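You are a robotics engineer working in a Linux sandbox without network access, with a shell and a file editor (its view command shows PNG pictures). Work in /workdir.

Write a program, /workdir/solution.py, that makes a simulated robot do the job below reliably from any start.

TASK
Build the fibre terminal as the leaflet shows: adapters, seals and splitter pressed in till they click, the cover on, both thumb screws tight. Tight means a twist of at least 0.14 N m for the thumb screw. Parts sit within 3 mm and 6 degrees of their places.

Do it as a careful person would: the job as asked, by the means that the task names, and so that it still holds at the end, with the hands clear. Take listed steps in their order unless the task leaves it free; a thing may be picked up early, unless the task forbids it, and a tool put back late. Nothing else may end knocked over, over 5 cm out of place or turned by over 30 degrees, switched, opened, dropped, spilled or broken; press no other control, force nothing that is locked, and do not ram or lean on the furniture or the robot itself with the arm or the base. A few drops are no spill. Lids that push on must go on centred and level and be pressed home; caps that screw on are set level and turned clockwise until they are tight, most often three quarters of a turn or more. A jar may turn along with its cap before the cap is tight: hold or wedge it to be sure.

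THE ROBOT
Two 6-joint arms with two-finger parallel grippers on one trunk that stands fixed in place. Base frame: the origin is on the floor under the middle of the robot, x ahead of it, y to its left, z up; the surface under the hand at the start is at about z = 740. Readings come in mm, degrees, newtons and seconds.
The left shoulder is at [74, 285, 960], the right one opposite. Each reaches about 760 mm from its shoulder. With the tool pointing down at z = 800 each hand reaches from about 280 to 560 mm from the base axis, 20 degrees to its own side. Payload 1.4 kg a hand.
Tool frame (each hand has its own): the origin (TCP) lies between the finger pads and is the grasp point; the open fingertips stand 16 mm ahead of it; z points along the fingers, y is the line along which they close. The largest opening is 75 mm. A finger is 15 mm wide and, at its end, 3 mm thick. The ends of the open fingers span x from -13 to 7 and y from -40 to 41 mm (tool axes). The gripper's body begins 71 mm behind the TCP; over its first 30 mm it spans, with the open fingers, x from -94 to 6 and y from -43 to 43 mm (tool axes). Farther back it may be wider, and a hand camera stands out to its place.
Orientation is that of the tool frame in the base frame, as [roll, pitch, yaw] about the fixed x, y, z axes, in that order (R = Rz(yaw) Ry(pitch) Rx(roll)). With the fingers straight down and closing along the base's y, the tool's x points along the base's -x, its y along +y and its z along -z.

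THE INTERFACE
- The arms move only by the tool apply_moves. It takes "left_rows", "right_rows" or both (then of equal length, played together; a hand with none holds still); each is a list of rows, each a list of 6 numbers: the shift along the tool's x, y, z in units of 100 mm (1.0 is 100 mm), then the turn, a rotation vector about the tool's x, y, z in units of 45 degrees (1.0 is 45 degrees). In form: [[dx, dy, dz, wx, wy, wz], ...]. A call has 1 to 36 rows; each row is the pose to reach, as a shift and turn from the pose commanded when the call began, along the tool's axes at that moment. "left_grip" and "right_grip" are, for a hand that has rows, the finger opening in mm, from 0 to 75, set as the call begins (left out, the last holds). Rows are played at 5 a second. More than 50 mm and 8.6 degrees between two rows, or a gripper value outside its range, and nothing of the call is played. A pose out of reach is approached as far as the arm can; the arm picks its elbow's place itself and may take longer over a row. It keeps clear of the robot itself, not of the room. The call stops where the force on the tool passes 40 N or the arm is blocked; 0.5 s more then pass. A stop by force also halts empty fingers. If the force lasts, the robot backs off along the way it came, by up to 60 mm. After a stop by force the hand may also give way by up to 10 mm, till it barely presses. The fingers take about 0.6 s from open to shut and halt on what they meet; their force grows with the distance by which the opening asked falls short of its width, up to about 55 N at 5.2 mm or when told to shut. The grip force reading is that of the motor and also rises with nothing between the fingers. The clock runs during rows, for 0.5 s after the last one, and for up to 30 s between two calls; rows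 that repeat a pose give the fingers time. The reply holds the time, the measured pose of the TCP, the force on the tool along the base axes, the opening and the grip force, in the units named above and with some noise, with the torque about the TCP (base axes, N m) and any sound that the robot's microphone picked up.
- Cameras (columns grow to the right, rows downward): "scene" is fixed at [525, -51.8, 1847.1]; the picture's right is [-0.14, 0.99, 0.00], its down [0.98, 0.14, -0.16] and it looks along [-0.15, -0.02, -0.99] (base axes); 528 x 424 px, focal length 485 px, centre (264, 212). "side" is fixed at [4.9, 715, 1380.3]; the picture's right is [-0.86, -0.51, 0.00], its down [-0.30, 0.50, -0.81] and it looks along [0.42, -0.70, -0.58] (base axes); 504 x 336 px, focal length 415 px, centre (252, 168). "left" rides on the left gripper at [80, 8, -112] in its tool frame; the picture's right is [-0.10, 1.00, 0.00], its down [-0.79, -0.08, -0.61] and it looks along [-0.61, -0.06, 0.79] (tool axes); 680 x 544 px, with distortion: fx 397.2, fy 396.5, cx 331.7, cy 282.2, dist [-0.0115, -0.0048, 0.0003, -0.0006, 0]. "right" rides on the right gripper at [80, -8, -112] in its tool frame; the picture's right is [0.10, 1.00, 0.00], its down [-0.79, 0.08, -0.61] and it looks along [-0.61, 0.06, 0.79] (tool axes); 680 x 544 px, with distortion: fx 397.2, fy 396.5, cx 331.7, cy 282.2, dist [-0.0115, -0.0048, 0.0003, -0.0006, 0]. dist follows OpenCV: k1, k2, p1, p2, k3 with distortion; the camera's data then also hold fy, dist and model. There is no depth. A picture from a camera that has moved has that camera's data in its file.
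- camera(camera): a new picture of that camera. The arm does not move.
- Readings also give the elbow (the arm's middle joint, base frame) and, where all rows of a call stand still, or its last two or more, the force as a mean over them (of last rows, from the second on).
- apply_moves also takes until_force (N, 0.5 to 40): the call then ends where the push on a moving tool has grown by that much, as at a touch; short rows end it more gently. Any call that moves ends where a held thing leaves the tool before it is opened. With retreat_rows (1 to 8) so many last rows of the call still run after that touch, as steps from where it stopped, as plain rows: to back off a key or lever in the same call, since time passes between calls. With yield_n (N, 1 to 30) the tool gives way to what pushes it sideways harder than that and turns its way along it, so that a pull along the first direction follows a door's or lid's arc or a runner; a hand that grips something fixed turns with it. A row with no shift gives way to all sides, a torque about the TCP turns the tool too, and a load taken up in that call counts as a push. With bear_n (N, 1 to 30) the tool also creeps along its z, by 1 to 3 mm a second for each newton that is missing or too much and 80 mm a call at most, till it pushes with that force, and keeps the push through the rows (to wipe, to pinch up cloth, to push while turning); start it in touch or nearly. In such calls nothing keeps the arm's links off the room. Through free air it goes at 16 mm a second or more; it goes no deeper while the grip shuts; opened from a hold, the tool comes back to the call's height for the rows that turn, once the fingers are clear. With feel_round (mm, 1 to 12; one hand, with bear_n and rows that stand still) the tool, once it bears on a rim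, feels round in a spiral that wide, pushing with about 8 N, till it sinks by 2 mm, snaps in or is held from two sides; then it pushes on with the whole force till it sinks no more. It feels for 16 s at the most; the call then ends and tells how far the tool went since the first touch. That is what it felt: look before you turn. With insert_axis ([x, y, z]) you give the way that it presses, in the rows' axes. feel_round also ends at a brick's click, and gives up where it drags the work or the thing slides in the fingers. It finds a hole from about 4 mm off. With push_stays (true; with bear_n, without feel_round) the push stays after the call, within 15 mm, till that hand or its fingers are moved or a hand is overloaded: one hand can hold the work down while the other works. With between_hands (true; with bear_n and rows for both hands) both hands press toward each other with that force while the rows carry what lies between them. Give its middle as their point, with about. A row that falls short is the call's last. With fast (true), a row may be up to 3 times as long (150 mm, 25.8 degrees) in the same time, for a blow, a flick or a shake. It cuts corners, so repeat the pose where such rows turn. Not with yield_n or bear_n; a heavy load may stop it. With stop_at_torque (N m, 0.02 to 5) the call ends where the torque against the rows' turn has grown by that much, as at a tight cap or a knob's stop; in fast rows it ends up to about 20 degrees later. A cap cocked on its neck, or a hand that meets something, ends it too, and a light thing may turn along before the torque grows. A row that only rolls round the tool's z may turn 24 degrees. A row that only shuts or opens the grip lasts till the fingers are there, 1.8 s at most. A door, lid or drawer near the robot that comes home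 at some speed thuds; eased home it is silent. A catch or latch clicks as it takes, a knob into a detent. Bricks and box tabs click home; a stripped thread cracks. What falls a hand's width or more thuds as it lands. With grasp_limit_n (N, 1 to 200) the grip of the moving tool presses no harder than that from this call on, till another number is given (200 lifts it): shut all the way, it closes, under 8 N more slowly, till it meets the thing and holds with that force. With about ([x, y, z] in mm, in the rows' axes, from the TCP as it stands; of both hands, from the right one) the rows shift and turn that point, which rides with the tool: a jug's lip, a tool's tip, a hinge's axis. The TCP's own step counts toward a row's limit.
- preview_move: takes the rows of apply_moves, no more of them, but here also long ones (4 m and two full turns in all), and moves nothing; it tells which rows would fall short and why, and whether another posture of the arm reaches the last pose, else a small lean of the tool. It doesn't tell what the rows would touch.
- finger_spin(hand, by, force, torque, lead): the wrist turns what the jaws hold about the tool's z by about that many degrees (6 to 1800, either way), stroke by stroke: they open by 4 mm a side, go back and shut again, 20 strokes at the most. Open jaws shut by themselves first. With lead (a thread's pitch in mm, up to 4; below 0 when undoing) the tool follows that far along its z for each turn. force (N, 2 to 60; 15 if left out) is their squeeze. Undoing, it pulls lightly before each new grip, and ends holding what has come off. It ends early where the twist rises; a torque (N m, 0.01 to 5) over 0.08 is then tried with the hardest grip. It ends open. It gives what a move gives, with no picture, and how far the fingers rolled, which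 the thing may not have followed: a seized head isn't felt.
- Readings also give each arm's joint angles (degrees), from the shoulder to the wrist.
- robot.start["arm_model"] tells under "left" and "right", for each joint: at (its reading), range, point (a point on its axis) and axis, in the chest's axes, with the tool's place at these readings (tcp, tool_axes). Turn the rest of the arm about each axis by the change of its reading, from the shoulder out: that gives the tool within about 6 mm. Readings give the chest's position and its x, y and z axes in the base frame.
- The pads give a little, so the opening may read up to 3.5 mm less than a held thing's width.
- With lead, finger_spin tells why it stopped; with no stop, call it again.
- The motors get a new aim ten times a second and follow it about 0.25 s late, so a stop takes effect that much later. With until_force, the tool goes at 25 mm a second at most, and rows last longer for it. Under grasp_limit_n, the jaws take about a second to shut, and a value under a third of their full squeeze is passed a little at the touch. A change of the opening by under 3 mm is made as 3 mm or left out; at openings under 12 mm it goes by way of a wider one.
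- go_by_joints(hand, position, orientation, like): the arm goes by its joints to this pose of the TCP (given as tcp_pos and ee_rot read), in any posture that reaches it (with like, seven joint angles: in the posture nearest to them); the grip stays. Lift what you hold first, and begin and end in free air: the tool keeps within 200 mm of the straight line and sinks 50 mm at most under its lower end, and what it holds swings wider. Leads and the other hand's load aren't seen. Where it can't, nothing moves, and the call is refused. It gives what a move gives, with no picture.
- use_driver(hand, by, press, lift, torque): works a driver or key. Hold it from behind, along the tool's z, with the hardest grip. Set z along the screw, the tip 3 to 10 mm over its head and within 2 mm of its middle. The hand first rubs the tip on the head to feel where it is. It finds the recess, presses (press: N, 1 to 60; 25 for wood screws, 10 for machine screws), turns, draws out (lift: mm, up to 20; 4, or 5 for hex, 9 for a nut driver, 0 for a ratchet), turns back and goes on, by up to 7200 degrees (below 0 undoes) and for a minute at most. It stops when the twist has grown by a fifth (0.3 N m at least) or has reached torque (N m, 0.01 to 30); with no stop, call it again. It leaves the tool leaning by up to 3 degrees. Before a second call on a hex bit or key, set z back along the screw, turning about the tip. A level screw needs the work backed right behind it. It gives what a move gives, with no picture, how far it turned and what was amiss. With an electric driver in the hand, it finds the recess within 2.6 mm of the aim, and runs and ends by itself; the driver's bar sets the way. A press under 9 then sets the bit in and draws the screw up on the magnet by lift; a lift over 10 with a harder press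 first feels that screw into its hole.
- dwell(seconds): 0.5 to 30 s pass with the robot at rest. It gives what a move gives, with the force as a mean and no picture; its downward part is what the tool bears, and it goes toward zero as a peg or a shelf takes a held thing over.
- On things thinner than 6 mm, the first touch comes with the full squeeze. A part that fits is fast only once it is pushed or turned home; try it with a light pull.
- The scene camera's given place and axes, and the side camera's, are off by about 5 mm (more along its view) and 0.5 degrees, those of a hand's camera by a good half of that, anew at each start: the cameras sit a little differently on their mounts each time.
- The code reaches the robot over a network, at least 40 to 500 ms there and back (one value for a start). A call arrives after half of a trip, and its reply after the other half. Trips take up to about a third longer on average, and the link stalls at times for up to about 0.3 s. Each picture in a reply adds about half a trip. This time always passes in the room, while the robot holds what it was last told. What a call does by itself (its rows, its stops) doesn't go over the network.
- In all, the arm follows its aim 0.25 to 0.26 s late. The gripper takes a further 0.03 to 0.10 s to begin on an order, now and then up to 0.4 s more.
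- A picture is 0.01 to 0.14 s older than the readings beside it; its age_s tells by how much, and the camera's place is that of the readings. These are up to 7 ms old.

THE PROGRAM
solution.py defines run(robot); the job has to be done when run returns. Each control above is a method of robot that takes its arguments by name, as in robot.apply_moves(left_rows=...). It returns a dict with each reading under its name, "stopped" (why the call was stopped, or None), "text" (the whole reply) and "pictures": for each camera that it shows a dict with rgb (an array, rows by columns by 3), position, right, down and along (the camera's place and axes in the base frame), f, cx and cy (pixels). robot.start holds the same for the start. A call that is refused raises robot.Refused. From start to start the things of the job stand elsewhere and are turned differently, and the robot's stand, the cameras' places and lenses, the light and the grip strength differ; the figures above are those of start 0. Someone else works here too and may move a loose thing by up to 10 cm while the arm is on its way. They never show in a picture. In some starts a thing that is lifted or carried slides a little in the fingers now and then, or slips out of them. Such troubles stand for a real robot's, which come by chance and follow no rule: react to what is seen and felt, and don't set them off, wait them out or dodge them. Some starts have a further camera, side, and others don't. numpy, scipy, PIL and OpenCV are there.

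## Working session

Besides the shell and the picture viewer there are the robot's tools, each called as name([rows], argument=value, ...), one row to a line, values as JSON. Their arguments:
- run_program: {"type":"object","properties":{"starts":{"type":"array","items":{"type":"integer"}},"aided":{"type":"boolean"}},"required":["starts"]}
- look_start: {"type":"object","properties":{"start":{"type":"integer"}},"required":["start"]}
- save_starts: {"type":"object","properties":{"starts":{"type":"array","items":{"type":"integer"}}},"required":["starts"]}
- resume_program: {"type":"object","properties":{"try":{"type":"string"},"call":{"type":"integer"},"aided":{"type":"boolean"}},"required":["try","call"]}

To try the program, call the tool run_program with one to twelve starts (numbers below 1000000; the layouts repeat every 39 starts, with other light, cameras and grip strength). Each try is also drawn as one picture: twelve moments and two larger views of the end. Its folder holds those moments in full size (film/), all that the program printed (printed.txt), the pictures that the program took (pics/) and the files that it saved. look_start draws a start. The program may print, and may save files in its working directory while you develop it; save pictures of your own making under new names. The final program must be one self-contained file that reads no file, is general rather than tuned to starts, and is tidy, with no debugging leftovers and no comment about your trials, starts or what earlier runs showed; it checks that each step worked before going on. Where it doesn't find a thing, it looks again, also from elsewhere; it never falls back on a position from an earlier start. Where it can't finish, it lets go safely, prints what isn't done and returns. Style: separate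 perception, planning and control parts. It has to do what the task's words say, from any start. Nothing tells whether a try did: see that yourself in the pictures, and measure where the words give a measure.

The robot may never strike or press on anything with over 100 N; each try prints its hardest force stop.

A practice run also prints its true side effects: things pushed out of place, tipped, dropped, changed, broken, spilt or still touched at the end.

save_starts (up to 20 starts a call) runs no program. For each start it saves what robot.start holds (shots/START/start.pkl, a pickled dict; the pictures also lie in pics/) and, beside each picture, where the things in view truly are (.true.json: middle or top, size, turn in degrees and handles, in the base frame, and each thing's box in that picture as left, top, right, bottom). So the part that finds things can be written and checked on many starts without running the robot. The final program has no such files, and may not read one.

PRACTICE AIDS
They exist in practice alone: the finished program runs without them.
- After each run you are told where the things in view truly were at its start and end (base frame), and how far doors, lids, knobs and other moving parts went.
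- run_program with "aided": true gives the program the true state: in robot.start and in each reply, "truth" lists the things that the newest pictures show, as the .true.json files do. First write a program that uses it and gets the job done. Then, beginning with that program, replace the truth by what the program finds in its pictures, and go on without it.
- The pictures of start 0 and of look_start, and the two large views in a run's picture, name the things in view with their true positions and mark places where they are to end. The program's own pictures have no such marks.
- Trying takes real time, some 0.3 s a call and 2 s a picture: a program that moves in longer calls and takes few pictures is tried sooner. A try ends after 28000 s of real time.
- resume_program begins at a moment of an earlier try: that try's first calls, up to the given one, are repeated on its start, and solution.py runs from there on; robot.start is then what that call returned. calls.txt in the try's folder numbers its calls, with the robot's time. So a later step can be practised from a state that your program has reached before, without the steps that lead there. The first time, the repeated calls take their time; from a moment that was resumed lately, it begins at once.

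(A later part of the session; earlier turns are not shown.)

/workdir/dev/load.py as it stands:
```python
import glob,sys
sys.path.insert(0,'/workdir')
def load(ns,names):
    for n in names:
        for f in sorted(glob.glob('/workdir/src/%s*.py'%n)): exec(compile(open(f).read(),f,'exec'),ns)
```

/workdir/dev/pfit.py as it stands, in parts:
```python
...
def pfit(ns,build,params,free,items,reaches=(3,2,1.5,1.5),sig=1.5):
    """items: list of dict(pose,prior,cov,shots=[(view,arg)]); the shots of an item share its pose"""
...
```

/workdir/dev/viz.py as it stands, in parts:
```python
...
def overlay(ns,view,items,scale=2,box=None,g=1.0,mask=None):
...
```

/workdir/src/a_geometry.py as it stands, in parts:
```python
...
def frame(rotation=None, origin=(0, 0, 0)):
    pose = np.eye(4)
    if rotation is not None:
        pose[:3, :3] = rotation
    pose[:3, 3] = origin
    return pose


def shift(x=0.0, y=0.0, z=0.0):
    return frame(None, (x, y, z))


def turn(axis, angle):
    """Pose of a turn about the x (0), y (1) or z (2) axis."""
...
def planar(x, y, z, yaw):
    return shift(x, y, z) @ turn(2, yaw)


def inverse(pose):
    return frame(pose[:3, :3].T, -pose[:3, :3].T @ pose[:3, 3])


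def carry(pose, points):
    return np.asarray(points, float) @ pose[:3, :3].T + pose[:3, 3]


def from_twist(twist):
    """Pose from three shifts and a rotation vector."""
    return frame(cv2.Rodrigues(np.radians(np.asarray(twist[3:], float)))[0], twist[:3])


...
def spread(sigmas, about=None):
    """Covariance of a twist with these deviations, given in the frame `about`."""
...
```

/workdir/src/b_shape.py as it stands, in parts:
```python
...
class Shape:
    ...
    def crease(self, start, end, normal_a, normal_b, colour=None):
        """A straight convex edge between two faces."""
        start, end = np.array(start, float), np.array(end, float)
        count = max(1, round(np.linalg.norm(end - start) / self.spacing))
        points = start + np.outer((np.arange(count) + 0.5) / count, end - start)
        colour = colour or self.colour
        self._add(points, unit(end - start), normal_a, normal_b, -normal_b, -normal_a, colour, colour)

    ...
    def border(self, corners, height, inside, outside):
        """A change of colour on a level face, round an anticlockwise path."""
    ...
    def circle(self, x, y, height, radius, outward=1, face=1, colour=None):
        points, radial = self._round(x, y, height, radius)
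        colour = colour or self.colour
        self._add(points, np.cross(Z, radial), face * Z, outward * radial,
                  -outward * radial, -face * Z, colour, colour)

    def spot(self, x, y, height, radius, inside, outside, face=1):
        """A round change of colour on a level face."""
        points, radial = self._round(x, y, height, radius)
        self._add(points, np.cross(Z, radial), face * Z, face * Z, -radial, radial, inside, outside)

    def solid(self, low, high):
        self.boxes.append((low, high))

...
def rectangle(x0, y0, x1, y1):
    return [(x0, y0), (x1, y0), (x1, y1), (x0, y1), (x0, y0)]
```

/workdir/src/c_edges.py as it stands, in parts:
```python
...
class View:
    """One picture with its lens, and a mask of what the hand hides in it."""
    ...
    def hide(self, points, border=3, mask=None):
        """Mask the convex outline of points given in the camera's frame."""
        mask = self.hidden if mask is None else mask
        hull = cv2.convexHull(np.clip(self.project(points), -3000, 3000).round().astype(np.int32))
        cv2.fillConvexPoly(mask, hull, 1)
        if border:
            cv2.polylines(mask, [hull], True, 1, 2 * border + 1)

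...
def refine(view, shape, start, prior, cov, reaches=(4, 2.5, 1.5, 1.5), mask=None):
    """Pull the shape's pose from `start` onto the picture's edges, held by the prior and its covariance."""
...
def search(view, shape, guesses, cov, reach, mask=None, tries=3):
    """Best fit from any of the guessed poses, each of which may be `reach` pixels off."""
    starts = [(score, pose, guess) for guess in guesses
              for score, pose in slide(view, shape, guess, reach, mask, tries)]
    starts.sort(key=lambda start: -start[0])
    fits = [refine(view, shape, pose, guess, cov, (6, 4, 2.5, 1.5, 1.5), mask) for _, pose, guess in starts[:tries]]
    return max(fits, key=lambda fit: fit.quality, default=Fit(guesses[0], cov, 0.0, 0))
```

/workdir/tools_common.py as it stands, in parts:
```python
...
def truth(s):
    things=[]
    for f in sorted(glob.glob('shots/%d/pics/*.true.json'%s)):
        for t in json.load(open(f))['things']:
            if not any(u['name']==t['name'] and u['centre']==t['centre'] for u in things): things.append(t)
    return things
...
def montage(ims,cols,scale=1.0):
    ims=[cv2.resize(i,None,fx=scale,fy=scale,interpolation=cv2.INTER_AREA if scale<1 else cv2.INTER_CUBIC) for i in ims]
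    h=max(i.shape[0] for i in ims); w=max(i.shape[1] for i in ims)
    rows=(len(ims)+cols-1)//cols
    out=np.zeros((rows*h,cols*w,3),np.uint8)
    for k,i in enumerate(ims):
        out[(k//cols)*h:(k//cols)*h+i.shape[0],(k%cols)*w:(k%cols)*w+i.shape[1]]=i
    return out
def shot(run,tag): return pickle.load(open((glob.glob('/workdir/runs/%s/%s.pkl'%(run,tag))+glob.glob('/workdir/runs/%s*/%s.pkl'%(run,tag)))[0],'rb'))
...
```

View /workdir/tmp/a.png

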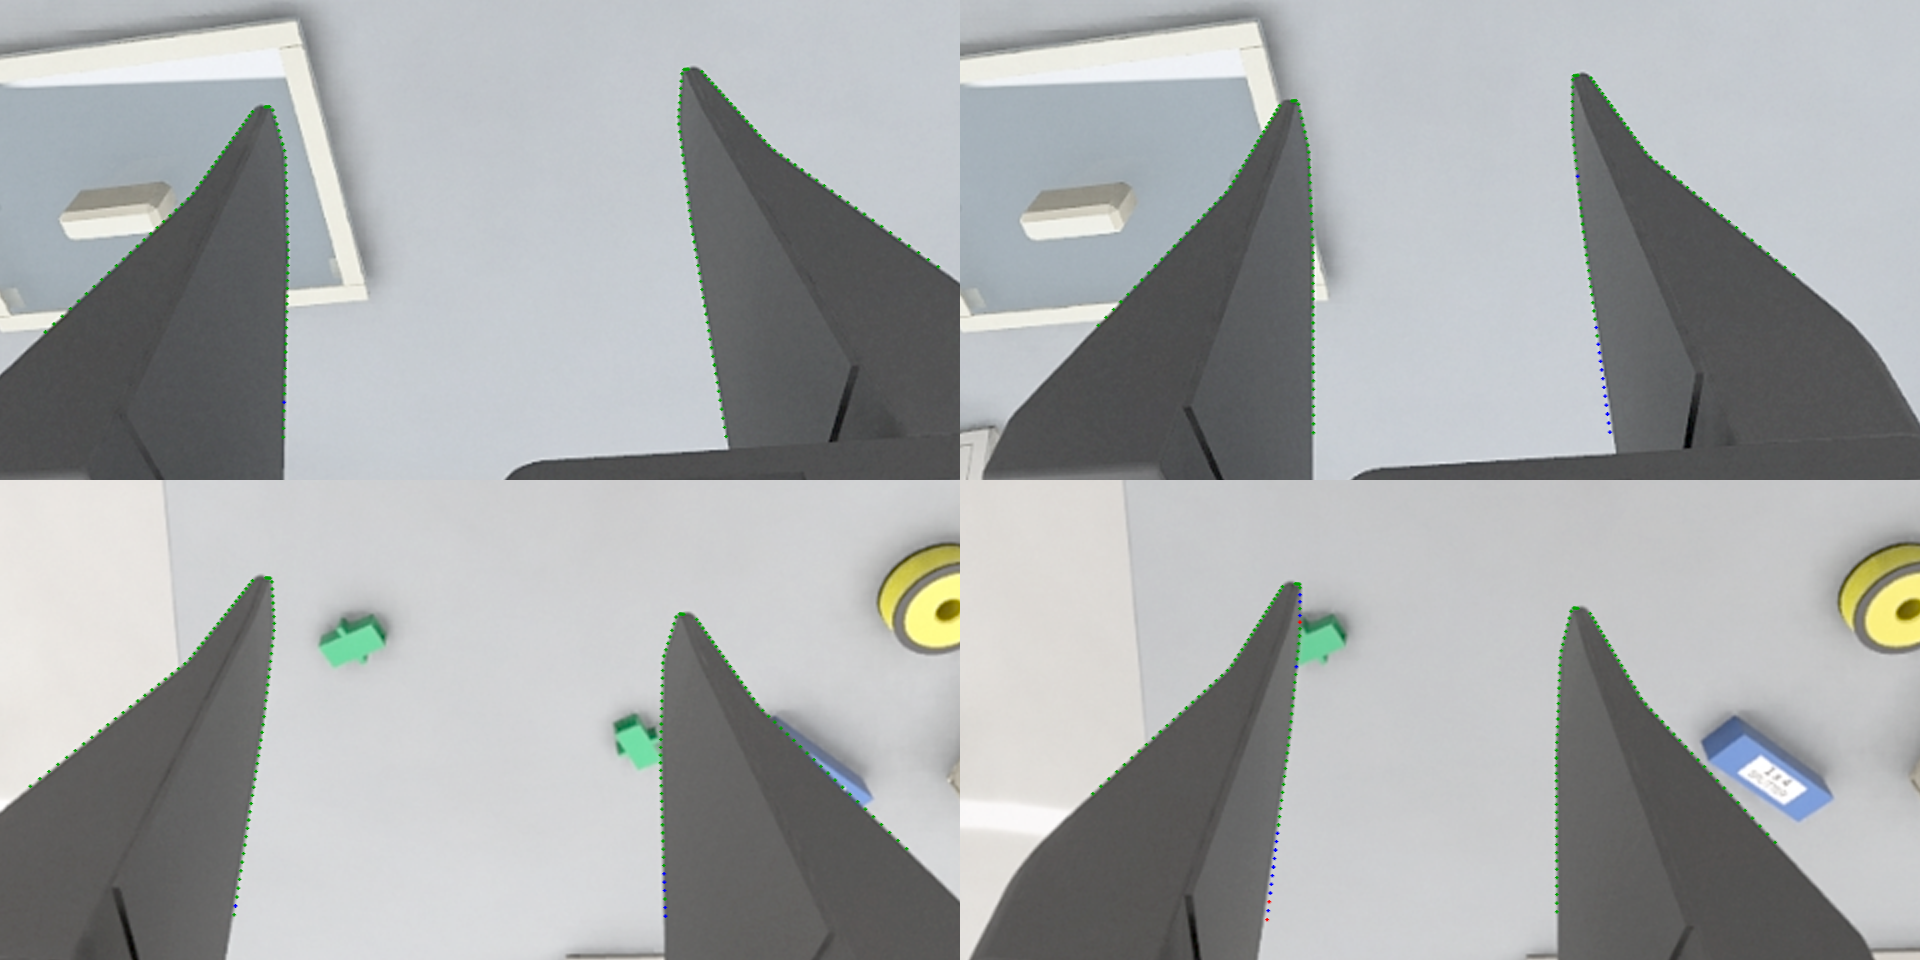

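```bash
cd /workdir; cat > dev/models.py <<'E'
MOUNT={'left':from_twist([79.9,7.9,-112,-28.456,-31.376,91.767]),'right':from_twist([79.9,-7.6,-111.6,-30.569,-27.724,81.097])}
def toolpose(r,h): return frame(Rotation.from_euler('xyz',r[h+'_ee_rot'],degrees=True).as_matrix(),r[h+'_tcp_pos'])
FINGER=[(16,-5.7,5.5,2.8),(1.5,-19,6.3,4.9),(-12.7,-27.6,6.5,7.5),(-58,-55,7.5,26),(-71,-60,7.5,26)]
def hide_hand(view,mount,w):
    cam=inverse(mount)
    for side in (-1,1):
        for a,b in zip(FINGER,FINGER[1:]):
            view.hide(carry(cam,[(x,side*(w/2+t),z) for z,x0,x1,th in (a,b) for x in (x0,x1) for t in (0,th)]))
    view.hide(carry(cam,list(itertools.product((-94,7),(-60,60),(-61,-100)))))
    view.hidden[470:]=1
def handview(d,mount):
    h=d['hand'];v=View(d['pic']);hide_hand(v,mount,d['read'][h+'_grip_width']);v.tool=toolpose(d['read'],h);v.pose=v.tool@mount;v.q=np.array(d['read'][h+'_joint angles']);v.hand=h
    return v
CREAM=(225,215,190);HOLE=(70,65,50)
CASE0=dict(H=35.5,L=95,W=70,ix=92,iy=67,fy=-60,sw=6.8,sz=26,s1=18,s2=54,gw=11.4,g0=-66.9,g1=-63.1,nx=60,nw=7.3,nz=22,px=68,pz=36.5,pr=6,hr=2.8,qz=22,qr=9,
  ax=-24,ay=-15,az=19,ar=4,rx=34,ry=-15,rz=9,r0=10.8,r1=14,fx=38.3,f0=20.5,f1=49.6,fz=7,ft=2.5,floor=3,bz=0)
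def build_case(p,arg=None):
    s=Shape(CREAM,3.0);H,L,W=p['H'],p['L'],p['W']
    def gaps(cs,hw,a,b):
        e=[a]+[x for c in cs for x in (c-hw,c+hw)]+[b];return list(zip(e[::2],e[1::2]))
    slots=[-p['s2'],-p['s1'],p['s1'],p['s2']];notches=[-p['nx'],p['nx']]
    for cs,hw,zb,y0,y1 in ((slots,p['sw'],p['sz'],-W,p['fy']),(notches,p['nw'],p['nz'],p['iy'],W)):
        s.solid((-L,y0,0),(L,y1,zb))
        for a,b in gaps(cs,hw,-L,L):
            s.solid((a,y0,0),(b,y1,H))
            for y,n in ((y0,-Y),(y1,Y)):
                inner=abs(y)<W-1
                s.crease((max(a,-p['ix']) if inner else a,y,H),(min(b,p['ix']) if inner else b,y,H),Z,n)
        for c in cs:
            for y,n in ((y0,-Y),(y1,Y)):
                if abs(y)<W-1: continue
                s.crease((c-hw,y,zb),(c+hw,y,zb),Z,n)
                for sd in (-1,1): s.crease((c+sd*hw,y,zb),(c+sd*hw,y,H),-sd*X,n)
    s.spacing=1.3
    for c in slots:
        for sd in (-1,1):
            a,b=sorted((c+sd*(p['sw']+0.5),c+sd*p['gw']))
            s.border([(a,p['g0']),(b,p['g0'])],H,HOLE,CREAM);s.border([(b,p['g1']),(a,p['g1'])],H,HOLE,CREAM)
            e=[(c+sd*p['gw'],p['g0']),(c+sd*p['gw'],p['g1'])];s.border(e[::sd],H,HOLE,CREAM)
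    s.spacing=3.0
    for sd in (-1,1):
        a,b=sorted((sd*p['ix'],sd*L));s.solid((a,-W,0),(b,W,H))
        s.crease((sd*L,-W,H),(sd*L,W,H),Z,sd*X);s.crease((sd*p['ix'],p['fy'],H),(sd*p['ix'],p['iy'],H),Z,-sd*X)
        for sy in (-1,1): s.crease((sd*L,sy*W,0),(sd*L,sy*W,H),sd*X,sy*Y)
        s.spacing=1.2
        s.circle(sd*p['px'],0,p['pz'],p['pr']);s.spot(sd*p['px'],0,p['pz'],p['hr'],HOLE,CREAM);s.rod(sd*p['px'],0,0,p['pz'],p['pr'])
        s.spacing=3.0
        s.circle(sd*p['px'],0,p['qz'],p['qr']);s.rod(sd*p['px'],0,0,p['qz'],p['qr'])
    s.spacing=2.0
    s.circle(p['ax'],p['ay'],p['az'],p['ar']);s.rod(p['ax'],p['ay'],0,p['az'],p['ar'])
    s.circle(p['rx'],p['ry'],p['rz'],p['r1']);s.circle(p['rx'],p['ry'],p['rz'],p['r0'],-1)
    s.spacing=3.0;t=p['ft']
    s.rim(rectangle(-p['fx'],p['f0'],p['fx'],p['f1']),p['fz']);s.rim(rectangle(-p['fx']+t,p['f0']+t,p['fx']-t,p['f1']-t),p['fz'],-1)
    return s
E
cat > tmp/c3.py <<'E'
import sys,time; sys.path.insert(0,'/workdir/dev')
from load import load; load(globals(),['a_','b_','c_'])
from viz import *
from pfit import pfit
exec(open('dev/models.py').read())
mounts=pickle.load(open('tmp/mounts.pkl','rb'));sh=build_case(CASE0);items=[];t0=time.time()
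for s in (12,18,1,33,19,30):
  for h in MOUNT:
    for k in range(16):
        try: d=shot('009_start%d'%s,'case_%s_%d'%(h,k))
        except IndexError: continue
        v=handview(d,mounts[s,h]);t=[t for t in truth(s) if t['name']=='terminal case'][0]
        C=planar(*t['centre'][:2],740,t['yaw']);G=inverse(v.pose)@C
        cov=spread([10,10,10,4,4,4],inverse(C)@v.tool)
        gs=[inverse(v.pose)@v.tool@shift(z=dz)@turn(2,a)@inverse(v.tool)@C for a in (-4,0,4) for dz in (-8,0,8)]
        f=search(v,sh,gs,cov,45,tries=4);f=refine(v,sh,f.pose,G,cov,(3,2,1.5))
        items.append(dict(s=s,h=h,k=k,shots=[(v,None)],pose=f.pose,prior=G,cov=cov,q=f.quality,C=C))
    print(s,h,np.round([it['q'] for it in items if (it['s'],it['h'])==(s,h)],2),round(time.time()-t0))
pickle.dump([{k:v for k,v in it.items() if k!='shots'} for it in items],open('tmp/caseitems.pkl','wb'))
cv2.imwrite('tmp/a.png',montage([overlay(globals(),it['shots'][0][0],[(sh,it['pose'])],1.5,(60,0,620,430)) for it in (items[3],items[20],items[48],items[70])],2))
E
time python tmp/c3.py
```

```text
12 left [0.65 0.61 0.66 0.67 0.59 0.6  0.39 0.63 0.65 0.49 0.62 0.65 0.66 0.61
 0.72 0.65] 4
12 right [0.58 0.66 0.62 0.79 0.66 0.72 0.7  0.65 0.71 0.68 0.69 0.64 0.7  0.67
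 0.72 0.67] 9
18 left [0.46 0.41 0.67 0.56 0.73 0.71 0.67 0.45 0.38 0.59 0.7  0.72 0.51 0.47
 0.63 0.45] 14
18 right [0.65 0.71 0.81 0.74 0.51 0.59 0.59 0.74 0.68 0.64 0.66 0.71 0.78 0.64
 0.64 0.65] 18
1 left [0.69 0.74 0.6  0.7  0.74 0.7  0.71 0.77 0.78 0.67 0.54 0.78 0.69 0.57
 0.74 0.65] 23
1 right [0.72 0.64 0.66 0.71 0.66 0.68 0.73 0.66 0.73 0.36 0.62 0.61 0.62 0.66
 0.6  0.43] 27
33 left [0.68 0.65 0.73 0.59 0.75 0.74 0.58 0.64 0.7  0.71 0.77 0.64 0.64 0.67
 0.63 0.64] 33
33 right [0.74 0.72 0.78 0.79 0.68 0.65 0.72 0.79 0.75 0.74 0.78 0.77 0.69 0.78
 0.79 0.82] 37
19 left [0.57 0.69 0.71 0.6  0.75 0.64 0.66 0.77 0.71 0.75 0.78 0.65 0.64 0.76
 0.66 0.69] 41
19 right [0.7  0.74 0.67 0.73 0.72 0.58 0.72 0.5  0.68 0.63 0.62 0.64 0.69 0.61
 0.75 0.62] 46
30 left [0.61 0.74 0.66 0.66 0.66 0.75 0.73 0.72 0.66 0.62 0.71 0.69 0.69 0.63
 0.7  0.68] 50
30 right [0.62 0.69 0.73 0.74 0.79 0.75 0.8  0.73 0.8  0.75 0.73 0.7  0.7  0.85
 0.76 0.62] 54
real	0m54.440s
user	0m47.667s
sys	0m6.818s
```

View /workdir/tmp/a.png

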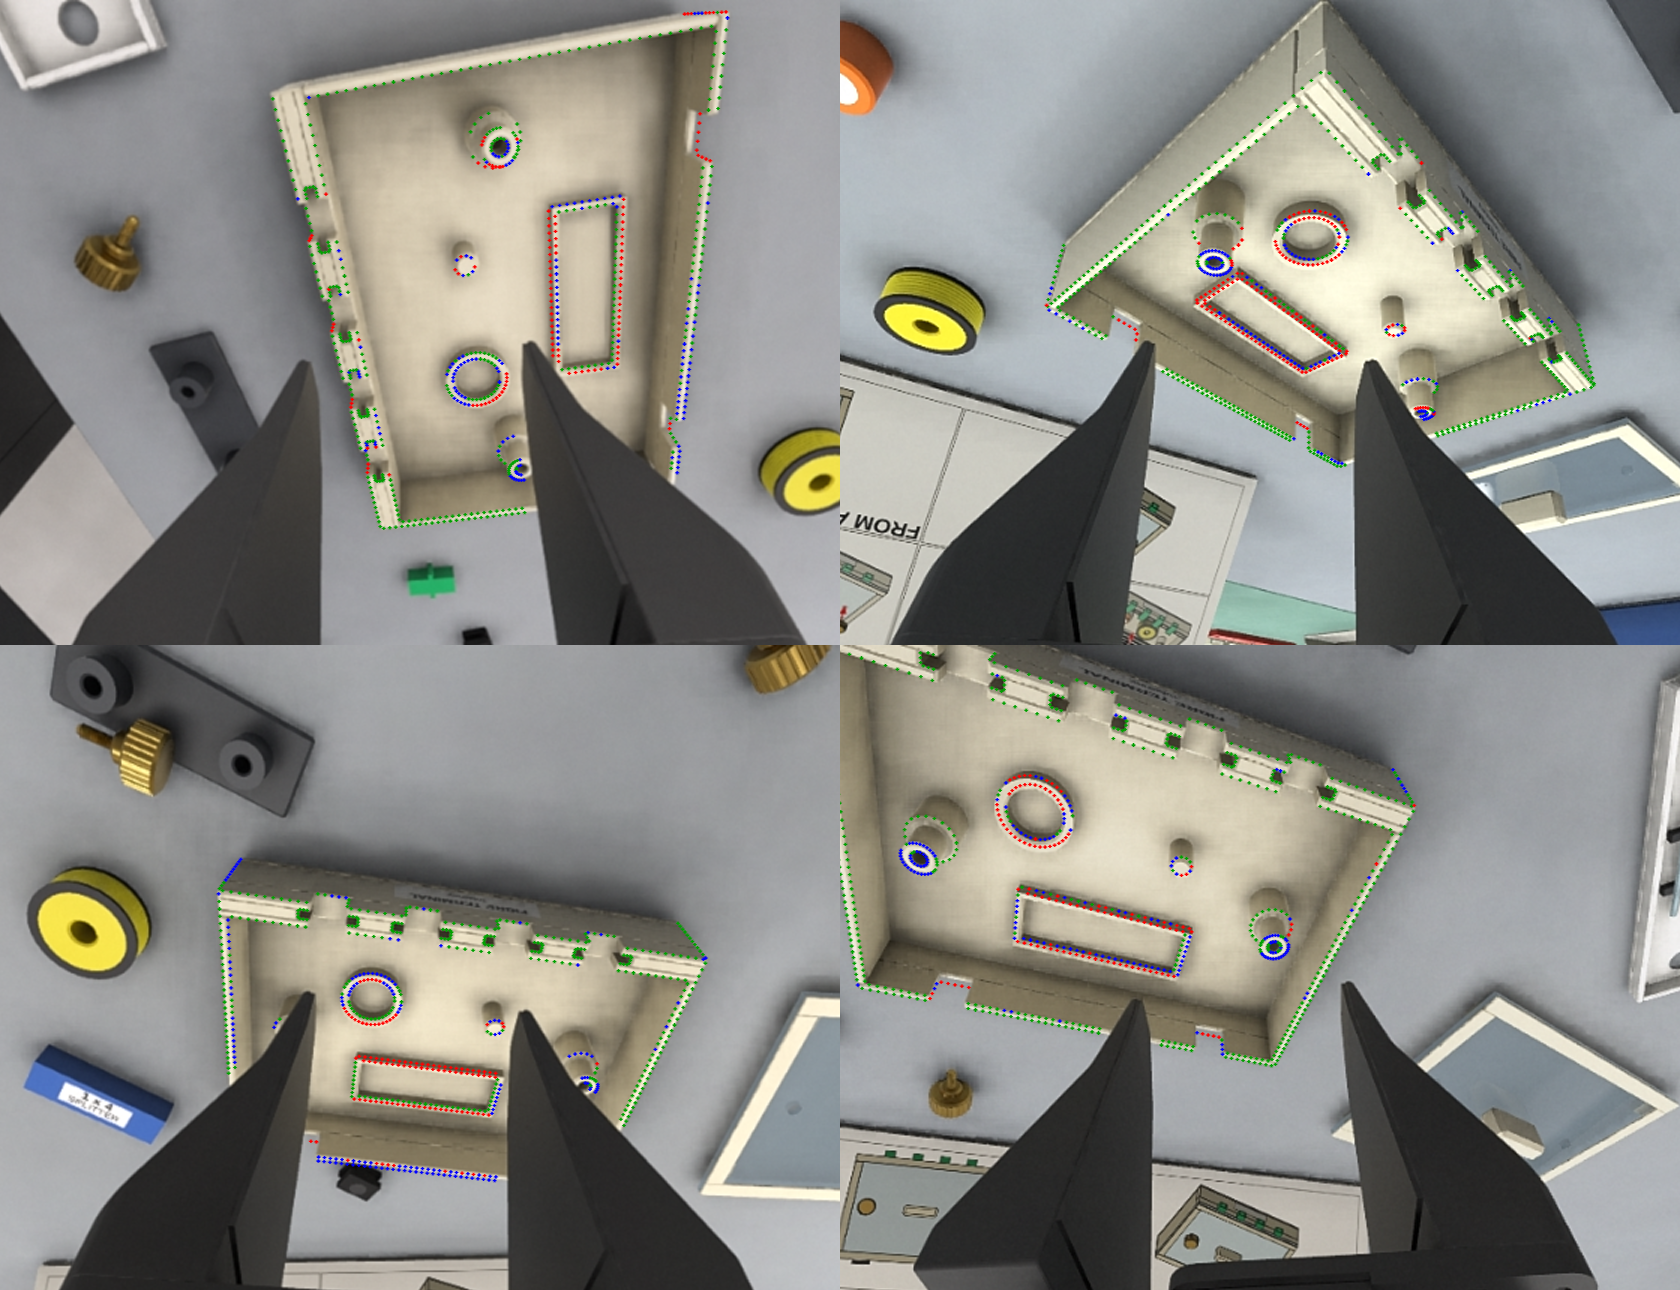

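```bash
cd /workdir; cat > tmp/c4.py <<'E'
import sys,time; sys.path.insert(0,'/workdir/dev')
from load import load; load(globals(),['a_','b_','c_'])
from viz import *
from pfit import pfit
exec(open('dev/models.py').read())
mounts=pickle.load(open('tmp/mounts.pkl','rb'));items=pickle.load(open('tmp/caseitems.pkl','rb'))
items=[it for it in items if it['q']>0.56][::2]
for it in items: it['shots']=[(handview(shot('009_start%d'%it['s'],'case_%s_%d'%(it['h'],it['k'])),mounts[it['s'],it['h']]),None)]
P=dict(CASE0,rz=10,fz=9,nz=21,az=20,pz=37,H=35.5)
free=[k for k in P if k not in('pz','L','floor','bz')]
P=pfit(globals(),build_case,P,free,items,(3,3,2.5,2,2,1.5,1.5,1.5),3)
pickle.dump(P,open('tmp/caseP.pkl','wb'));sh=build_case(P)
print(np.round([it['q'] for it in items],2))
cv2.imwrite('tmp/a.png',montage([overlay(globals(),it['shots'][0][0],[(sh,it['pose'])],1.5,(60,0,620,430)) for it in (items[3],items[20],items[48],items[70])],2))
E
time python tmp/c4.py
```

```text
reach 3 quality 0.696 mad 0.384 step 1.30
reach 3 quality 0.818 mad 0.271 step 0.63
reach 2.5 quality 0.849 mad 0.236 step 0.26
reach 2 quality 0.860 mad 0.220 step 0.11
reach 2 quality 0.862 mad 0.210 step 0.04
reach 1.5 quality 0.863 mad 0.206 step 0.06
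reach 1.5 quality 0.864 mad 0.198 step 0.05
reach 1.5 quality 0.863 mad 0.195 step 0.03
H=37.02(0.02) W=70.04(0.01) ix=92.00(0.01) iy=66.94(0.02) fy=-60.00(0.01) sw=6.76(0.03) sz=26.97(0.04) s1=17.97(0.02) s2=53.93(0.02) gw=11.35(0.01) g0=-66.78(0.02) g1=-63.26(0.02) nx=60.26(0.04) nw=7.65(0.04) nz=20.20(0.05) px=67.98(0.01) pr=5.90(0.01) hr=2.65(0.01) qz=23.17(0.03) qr=9.00(0.02) ax=-23.97(0.03) ay=-14.04(0.03) az=21.81(0.05) ar=3.41(0.02) rx=34.03(0.01) ry=-14.07(0.01) rz=11.87(0.03) r0=10.33(0.01) r1=14.45(0.01) fx=38.40(0.02) f0=21.55(0.01) f1=50.33(0.02) fz=10.90(0.02) ft=3.21(0.02)
[0.86 0.9  0.84 0.88 0.8  0.84 0.87 0.87 0.82 0.87 0.9  0.9  0.9  0.88
 0.91 0.88 0.91 0.86 0.87 0.86 0.87 0.91 0.86 0.88 0.86 0.89 0.88 0.9
 0.82 0.9  0.92 0.86 0.85 0.84 0.84 0.84 0.88 0.85 0.8  0.84 0.82 0.81
 0.87 0.81 0.88 0.85 0.9  0.79 0.88 0.84 0.87 0.86 0.77 0.9  0.86 0.89
 0.86 0.89 0.88 0.86 0.86 0.88 0.88 0.86 0.89 0.91 0.89 0.84 0.81 0.81
 0.8  0.83 0.9  0.87 0.86 0.86 0.88 0.87 0.81 0.85 0.85 0.83 0.85 0.91
 0.88 0.89 0.89 0.85 0.89]
real	0m11.735s
user	0m11.139s
sys	0m0.747s
```

View /workdir/tmp/a.png

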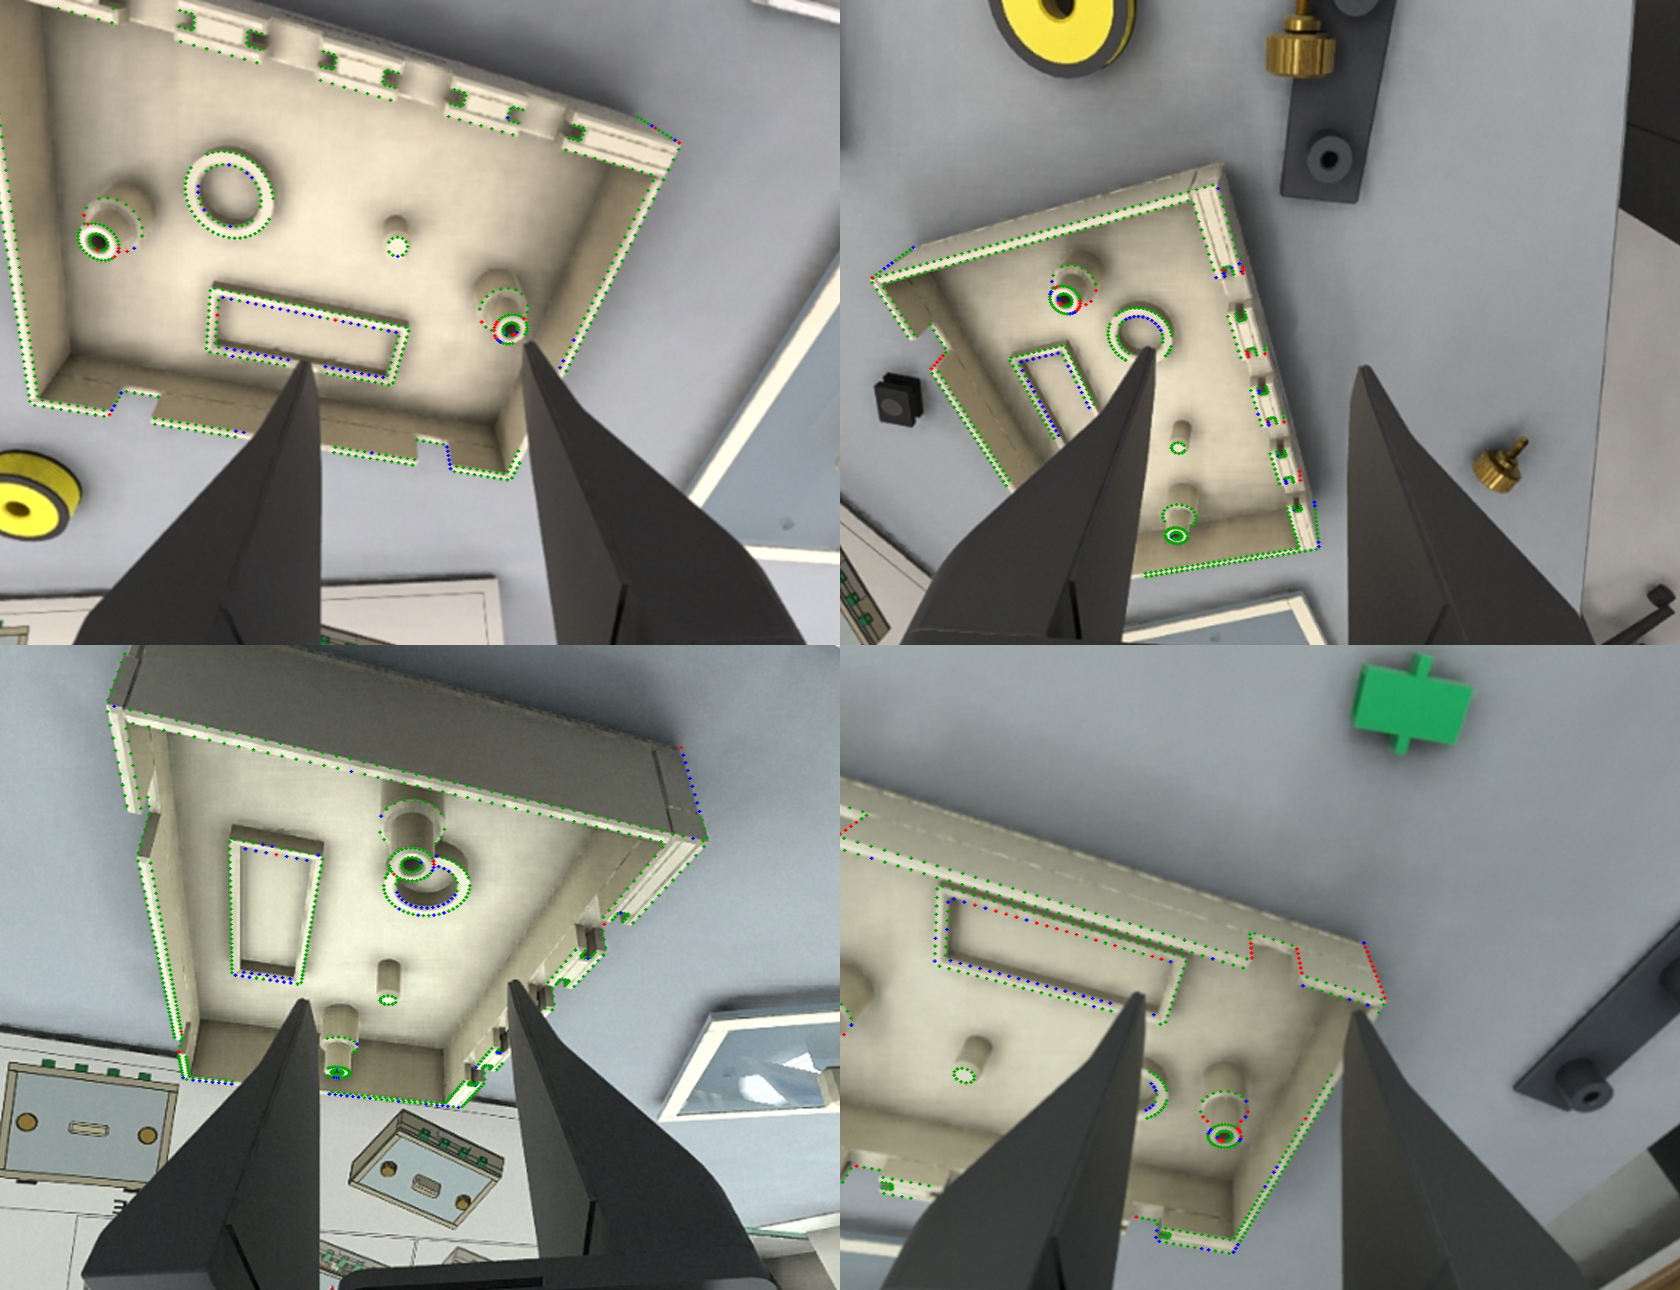

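```bash
cd /workdir; cat >> dev/models.py <<'E'
CASE=dict(H=37,L=95,W=70,ix=92,iy=67,fy=-60,sw=6.8,sz=27,s1=18,s2=54,gw=11.35,g0=-66.77,g1=-63.25,nx=60,nw=7.5,nz=20.4,px=68,pz=37,pr=5.9,hr=2.65,qz=23.1,qr=9,
  ax=-24,ay=-14,az=21.9,ar=3.4,rx=34,ry=-14,rz=11.9,r0=10.4,r1=14.45,fx=38.4,f0=21.6,f1=50.4,fz=10.9,ft=3.1)
E
cat > tmp/c5.py <<'E'
import sys,time; sys.path.insert(0,'/workdir/dev')
from load import load; load(globals(),['a_','b_','c_'])
from viz import *
exec(open('dev/models.py').read())
mounts=pickle.load(open('tmp/mounts.pkl','rb'));items=pickle.load(open('tmp/caseitems.pkl','rb'));sh=build_case(CASE);out=[]
for it in items:
    v=handview(shot('009_start%d'%it['s'],'case_%s_%d'%(it['h'],it['k'])),mounts[it['s'],it['h']]);C=it['C']
    f=refine(v,sh,it['pose'],it['prior'],it['cov'],(4,3,2,1.5,1.5))
    if f.quality<0.75:
        gs=[inverse(v.pose)@v.tool@shift(z=dz)@turn(2,a)@turn(1,b)@inverse(v.tool)@C for a in (-4,0,4) for dz in (-8,0,8) for b in (-4,0,4)]
        f=search(v,sh,gs,it['cov'],45,tries=8);f=refine(v,sh,f.pose,it['prior'],it['cov'],(3,2,1.5))
    true=C@inverse(f.pose)@inverse(mounts[it['s'],it['h']])
    out.append(dict(s=it['s'],h=it['h'],k=it['k'],q=v.q,tool=v.tool,true=true,quality=f.quality,cov=f.cov,C=C))
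pickle.dump(out,open('tmp/armdata.pkl','wb'))
print(np.sort([o['quality'] for o in out])[:12].round(2))
for o in out:
    if o['s'] in (12,) : 
        print(o['s'],o['h'][0],'%.2f'%o['quality'],o['q'][[0,1,3,4,5,6]],(o['true'][:3,3]-o['tool'][:3,3]).round(1),Rotation.from_matrix(o['true'][:3,:3]@o['tool'][:3,:3].T).as_rotvec(degrees=True).round(1))
print(np.sqrt(np.diag(out[3]['cov'])).round(3))
for s in (12,18,1,33,19,30):
  for h in MOUNT:
    E=np.array([np.r_[o['true'][:3,3]-o['tool'][:3,3],Rotation.from_matrix(o['true'][:3,:3]@o['tool'][:3,:3].T).as_rotvec(degrees=True)] for o in out if (o['s'],o['h'])==(s,h) and o['quality']>0.7])
    print(s,h,len(E),E.mean(0).round(1),E.std(0).round(1))
E
time python tmp/c5.py
```

```text
[0.33 0.36 0.76 0.78 0.79 0.79 0.79 0.79 0.8  0.8  0.8  0.8 ]
12 l 0.86 [ 36.5  35.7  87.1  56.9  89.8 -35. ] [1.2 3.1 1. ] [ 3.4 -0.5  0.9]
12 l 0.78 [ 32.   41.9  82.2  55.8  90.1 -23.8] [1.2 3.3 1.1] [ 3.3 -0.2  1. ]
12 l 0.88 [46.8 23.2 98.4 37.4 95.7 14.6] [ 3.9  5.4 -4.4] [ 3.1 -0.5  1.9]
12 l 0.81 [ 40.1  36.6  79.8  63.4  90.2 -59.4] [1.2 3.8 1.1] [ 3.6 -0.9  1.1]
12 l 0.83 [ 44.9  39.8  87.   56.5 101.6  14.8] [5.7 5.7 0.3] [ 3.1 -1.3  1.2]
12 l 0.88 [26.7 45.9 62.  73.3 90.6 73.9] [ 1.7  3.3 -3. ] [ 3.3 -0.2  1. ]
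12 l 0.87 [37.7 44.7 73.7 62.2 90.1 76.8] [ 4.6  6.7 -4.5] [ 3.5 -0.6  1.2]
12 l 0.87 [30.2 45.  70.3 64.3 90.1 44.5] [ 1.7  3.  -2.3] [ 3.3 -0.4  1. ]
12 l 0.84 [ 34.2  32.3  97.4  50.5  90.  -69.8] [2.  6.2 1.5] [ 3.5 -0.4  1.3]
12 l 0.83 [27.  38.3 89.6 49.3 88.9 66.1] [ 1.9  4.2 -2.9] [ 3.3 -0.1  1.1]
12 l 0.79 [ 40.   26.8  99.2  54.   89.9 -56.6] [2.7 6.2 1. ] [ 3.6 -0.6  1.4]
12 l 0.82 [ 35.7  34.3  84.7  57.4  98.5 -20.3] [1.3 3.2 1.3] [ 3.2 -0.5  1.2]
12 l 0.84 [ 42.9  36.   84.4  59.2  90.2 -69. ] [3.  6.5 0.7] [ 3.7 -0.9  1.4]
12 l 0.80 [ 28.2  44.5  74.   64.4  86.2 -36.9] [1.4 2.9 1.1] [ 3.4 -0.1  0.9]
12 l 0.87 [43.6 33.8 87.9 45.7 84.5 66.9] [ 4.9  6.5 -7. ] [ 3.5 -0.5  1.6]
12 l 0.87 [39.1 55.  46.  78.4 89.8  3.1] [ 1.7  2.6 -1.7] [ 3.5 -0.8  1.1]
12 r 0.86 [51.4 60.5 44.8 74.1 89.8 -5.9] [ 5.7 -2.9 -3.4] [-0.3  0.2  2.8]
12 r 0.92 [34.8 58.5 42.7 79.1 90.  71.5] [ 0.4 -1.5 -2. ] [-0.  -0.1  3.1]
12 r 0.82 [37.1 49.3 60.9 70.3 89.9 -9.3] [ 4.  -2.  -1.7] [-0.   0.3  2.9]
12 r 0.93 [ 47.9  56.9  54.1  68.8  89.9 -76.3] [ 3.8 -0.2 -3.1] [-0.3  0.3  2.8]
12 r 0.87 [ 40.1  22.6 106.6  26.3  93.3   7.4] [ 1.6 -1.9 -1.2] [-1.3 -0.3  3.3]
12 r 0.89 [35.2 50.9 68.2 68.8 71.5 65.5] [ 1.3 -1.8 -2. ] [ 0.9 -1.   2.8]
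12 r 0.90 [39.3 50.6 56.4 73.2 89.8 35.2] [ 3.2 -2.6 -2. ] [-0.1  0.1  2.8]
12 r 0.84 [ 38.6  62.6  42.1  74.5  93.1 -11.5] [ 3.3 -0.6 -2.1] [-0.2  0.4  3. ]
12 r 0.89 [46.2 60.4 45.9 71.7 88.  44.9] [ 3.1 -4.2 -3.5] [-0.2 -0.1  2.9]
12 r 0.88 [49.  48.7 68.7 63.1 89.7  9.4] [ 3.9 -3.4 -2.9] [-0.4  0.3  2.8]
12 r 0.90 [37.1 41.1 71.9 67.2 89.9 71.9] [ 0.1 -1.7 -1.9] [-0.  -0.1  3.1]
12 r 0.89 [50.2 58.3 41.6 79.8 90.2 -3.2] [ 4.6 -1.9 -3.5] [-0.3  0.1  2.7]
12 r 0.88 [ 47.4  46.7  69.3  63.5  88.1 -60. ] [ 3.1  0.5 -2.2] [-0.3  0.2  3. ]
12 r 0.87 [43.3 53.9 60.8 64.8 89.9 13.1] [ 2.6 -2.1 -2.2] [-0.2  0.1  3.1]
12 r 0.90 [43.3 41.2 80.  59.1 90.  74.5] [ 0.8 -3.5 -2.2] [-0.1  0.   3. ]
12 r 0.84 [38.4 45.1 73.8 61.  90.  17.4] [ 2.3 -2.2 -1.3] [-0.2  0.2  2.9]
[0.159 0.115 0.231 0.283 0.174 0.077]
12 left 16 [ 2.5  4.5 -1.   3.4 -0.5  1.2] [1.4 1.5 2.6 0.2 0.3 0.3]
12 right 16 [ 2.7 -2.  -2.3 -0.2  0.   2.9] [1.5 1.2 0.7 0.4 0.3 0.1]
18 left 14 [ 5.7 15.2 -0.4  3.6  3.2  2.4] [1.4 2.6 2.5 0.4 0.5 0.1]
18 right 16 [ 3.1 -0.7 -1.1 -1.6 -0.7  2.6] [2.  1.7 1.1 0.3 0.3 0.2]
1 left 16 [ 2.6  5.1 -2.4  3.5 -0.1 -2.4] [1.6 1.9 1.9 0.3 0.3 0.3]
1 right 16 [-1.9 -5.3 -0.5 -0.   0.9 -6. ] [3.  2.8 0.5 0.6 0.8 0.3]
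33 left 16 [-2.9 -2.9 -0.9 -2.6 -0.9  1.4] [1.2 1.  1.5 0.2 0.3 0.4]
33 right 16 [ 2.2 -8.6 -2.8 -3.5  2.7  1.1] [1.7 2.5 2.3 0.4 0.3 0.2]
19 left 16 [ 0.2 -1.4 -0.5  0.4 -1.2 -0.2] [0.7 0.9 0.9 0.1 0.2 0.2]
19 right 16 [ 2.6 -8.2 -2.5 -3.   0.7 -0.3] [1.1 1.  1.4 0.2 0.2 0.2]
30 left 16 [-1.9 -7.1  1.8 -1.9 -3.8  0.8] [1.3 1.7 1.8 0.5 0.3 0.1]
30 right 16 [ 1.7 -6.8 -3.9 -1.6  0.8 -0.5] [1.3 1.  1.  0.2 0.3 0.2]
real	0m15.638s
user	0m15.642s
sys	0m0.136s
```

```bash
cd /workdir; cat > tmp/a1.py <<'E'
import sys,time; sys.path.insert(0,'/workdir/dev')
from load import load; load(globals(),['a_'])
import pickle,base
np.set_printoptions(linewidth=170,suppress=True)
D=[o for o in pickle.load(open('tmp/armdata.pkl','rb')) if o['quality']>0.7]
IDX=[0,1,3,4,5,6]
def FK(h,q): p,R=base.fk(h,q);return frame(R,p)
def model(o,x,kind,dq_extra=0):
    q=base.ik(o['h'],o['tool'][:3,3],o['tool'][:3,:3]);q0=q.copy();q[IDX]+=x[:6]+dq_extra;k=9
    if 'tool' in kind: Tt=from_twist(x[k:k+6]);k+=6
    else: Tt=np.eye(4)
    if 'base' in kind: Tb=shift(60,300 if o['h']=='left' else -300,960);Tb=Tb@from_twist(x[k:k+6])@inverse(Tb);k+=6
    else: Tb=np.eye(4)
    if 'gain' in kind: q[IDX]+=x[k:k+6]*(q0[IDX]-[40,40,70,60,90,0])/57;k+=6
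    C=o['C'];return C@planar(x[6],x[7],0,x[8])@inverse(C)@Tb@FK(o['h'],q)@Tt
for kind in ([],['tool'],['base'],['gain'],['tool','base'],['tool','base','gain']):
  allr=[];print(kind)
  for s in (12,18,1,33,19,30):
    for h in ('left','right'):
        O=[o for o in D if (o['s'],o['h'])==(s,h)];n=9+6*len(kind)
        def err(x): return np.array([np.r_[o['true'][:3,3]-T[:3,3],Rotation.from_matrix(o['true'][:3,:3]@T[:3,:3].T).as_rotvec(degrees=True)] for o in O for T in [model(o,x,kind)]])
        def res(x): return np.r_[(err(x)/[.5,.5,.5,.2,.2,.2]).ravel(),x[:6]/3,x[6:9]/0.3,x[9:]/2]
        r=least_squares(res,np.zeros(n));E=err(r.x);allr+=list(E)
        if len(kind) in (0,2): print(' ',s,h[0],r.x[:6].round(1),r.x[9:].round(1),E.std(0).round(2))
        if not kind and s==12 and h=='left': print(E.round(2))
  print('  all',np.std(allr,0).round(2))
E
time python tmp/a1.py
```

```text
[]
  12 l [ 0.5  1.1 -1.3  1.9  3.1  2. ] [] [0.96 1.57 0.98 0.24 0.13 0.18]
[[-0.9  -1.87  0.34 -0.01  0.09 -0.26]
 [-0.25 -1.42  1.09 -0.2   0.13 -0.08]
 [ 0.71  1.67 -2.53  0.59  0.18 -0.18]
 [-0.89 -1.53  0.15  0.25 -0.14 -0.06]
 [ 2.24  1.48 -0.14 -0.06  0.11  0.3 ]
 [-0.11 -1.31  1.02 -0.27 -0.21 -0.01]
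 [ 1.81  1.93 -0.27  0.1   0.03  0.17]
 [-0.08 -1.28  0.79 -0.13 -0.15 -0.09]
 [-0.3   0.59  0.27 -0.01  0.08  0.25]
 [-0.78 -0.27  1.07 -0.17 -0.14 -0.13]
 [-0.32  0.68 -0.67  0.17  0.14  0.3 ]
 [-0.83 -1.03  0.23  0.02  0.25 -0.08]
 [ 0.59  0.95 -0.33  0.35  0.03  0.26]
 [ 0.58 -2.06  1.01 -0.22 -0.06 -0.08]
 [ 1.38  2.92 -1.78  0.39  0.03 -0.1 ]
 [ 1.1  -2.16  0.06  0.12 -0.02 -0.08]]
  12 r [-0.2  0.4 -0.1 -0.1 -0.  -3.1] [] [0.83 0.87 0.59 0.12 0.21 0.18]
  18 l [-1.7  2.  -3.1  5.5  0.5  2.6] [] [1.74 1.86 0.89 0.17 0.22 0.13]
  18 r [ 0.4  0.5 -0.6  0.5  1.7 -2.9] [] [1.22 1.23 0.54 0.15 0.22 0.17]
  1 l [ 0.3  1.6 -2.3  2.8  2.4 -2.1] [] [1.04 1.53 0.61 0.14 0.12 0.15]
  1 r [-0.8 -0.   0.2  0.7 -0.1  6.2] [] [0.65 0.85 0.35 0.16 0.14 0.18]
  33 l [-0.  -1.9  3.5 -3.7 -1.3  1.6] [] [1.23 1.21 1.12 0.12 0.15 0.2 ]
  33 r [-0.4  2.7 -3.7  4.9  1.4 -0.6] [] [1.68 2.05 1.12 0.17 0.15 0.14]
  19 l [ 0.4 -0.3  0.5 -1.   0.8 -0.5] [] [0.47 1.02 0.71 0.13 0.18 0.16]
  19 r [-0.3  2.  -3.1  3.5  1.7  0. ] [] [0.96 0.97 0.41 0.15 0.16 0.12]
  30 l [ 0.8 -2.3  3.2 -4.6 -0.   0.6] [] [2.41 1.49 1.82 0.11 0.16 0.12]
  30 r [-0.4  0.7 -0.4  1.4  0.6  0.5] [] [1.06 0.9  0.52 0.14 0.16 0.2 ]
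  all [1.34 1.37 0.9  0.2  0.25 0.17]
['tool']
  all [1.1  1.29 1.   0.19 0.21 0.16]
['base']
  all [0.76 0.88 0.41 0.14 0.18 0.14]
['gain']
  all [0.84 0.8  0.7  0.21 0.23 0.18]
['tool', 'base']
  12 l [0.4 2.4 0.3 1.3 2.3 1.5] [-1.  -0.3 -0.6  0.1 -0.1 -0.4  5.5 -2.3 -1.  -0.6 -2.3 -0.2] [0.7  0.69 0.34 0.12 0.17 0.16]
  12 r [-0.1  2.2  0.5 -0.5 -0.6 -2.4] [-0.5 -0.5 -1.1 -0.2 -0.2 -0.7  1.4  1.2  0.9  0.6 -1.9 -0.1] [0.53 0.64 0.24 0.13 0.14 0.14]
  18 l [-0.6  3.2 -0.9  5.   0.7  2. ] [-0.7 -0.1 -2.7  0.2 -0.1 -0.8 12.  -2.5 -3.1 -1.6 -1.7  0.3] [0.73 0.99 0.36 0.17 0.26 0.12]
  18 r [ 0.1  1.5  0.4 -0.1  0.9 -2.3] [-0.5 -0.5 -1.6 -0.1 -0.1 -0.6  1.7  4.1 -0.  -0.  -1.6  0. ] [0.79 0.85 0.44 0.18 0.15 0.17]
  1 l [ 0.3  3.4 -0.4  1.9  1.7 -1.6] [-1.   0.5 -0.7  0.1  0.1  0.4  4.4 -3.1 -0.9 -1.3 -2.5 -0.1] [0.73 0.57 0.59 0.13 0.14 0.12]
  1 r [-0.3  1.6  0.6  0.3 -0.3  4.9] [-0.6  1.2 -2.  -0.1  0.   1.3  2.3 -2.3 -1.1  0.5 -1.6 -0.2] [0.49 0.59 0.27 0.17 0.12 0.15]
  33 l [-0.2  0.4  0.5 -2.7 -2.1  1. ] [-0.2 -0.3 -0.   0.1 -0.  -0.3 -8.   5.4  0.7  0.4 -0.9  0.1] [0.68 0.75 0.44 0.08 0.12 0.16]
  33 r [-0.2  2.7 -0.5  4.1  0.9 -0.6] [-0.8  0.  -0.7 -0.1 -0.1 -0.3 11.2  4.5 -3.7  0.5 -2.  -0.1] [0.64 1.11 0.36 0.22 0.2  0.12]
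  19 l [ 0.1  1.1  0.2 -1.   0.4 -0.3] [-0.7 -0.2  0.7  0.2 -0.1  0.3 -3.2 -0.9  2.1  0.  -1.1 -0. ] [0.48 0.76 0.4  0.14 0.08 0.16]
  19 r [-0.   2.1 -0.9  2.6  1.6  0.3] [-0.5 -0.2  1.  -0.1  0.1  0.3  4.8  1.7  0.2  0.8 -1.  -0. ] [0.63 0.68 0.36 0.11 0.15 0.11]
  30 l [ 0.4  1.5 -1.1 -3.1  0.1  0.7] [ -0.7  -0.1  -1.3   0.2  -0.2  -0.3 -16.3   4.9  -2.   -0.6  -1.1  -0.2] [0.73 0.71 0.51 0.13 0.16 0.13]
  30 r [-0.2  0.6  1.3  0.8  0.   0.6] [-0.3  0.1  1.3 -0.1  0.1  0.2  4.5  1.5  0.   0.2 -1.2 -0.1] [0.74 0.56 0.37 0.15 0.16 0.15]
  all [0.66 0.76 0.4  0.15 0.16 0.14]
['tool', 'base', 'gain']
  all [0.57 0.6  0.32 0.1  0.09 0.13]
real	0m59.488s
user	0m59.518s
sys	0m0.072s
```

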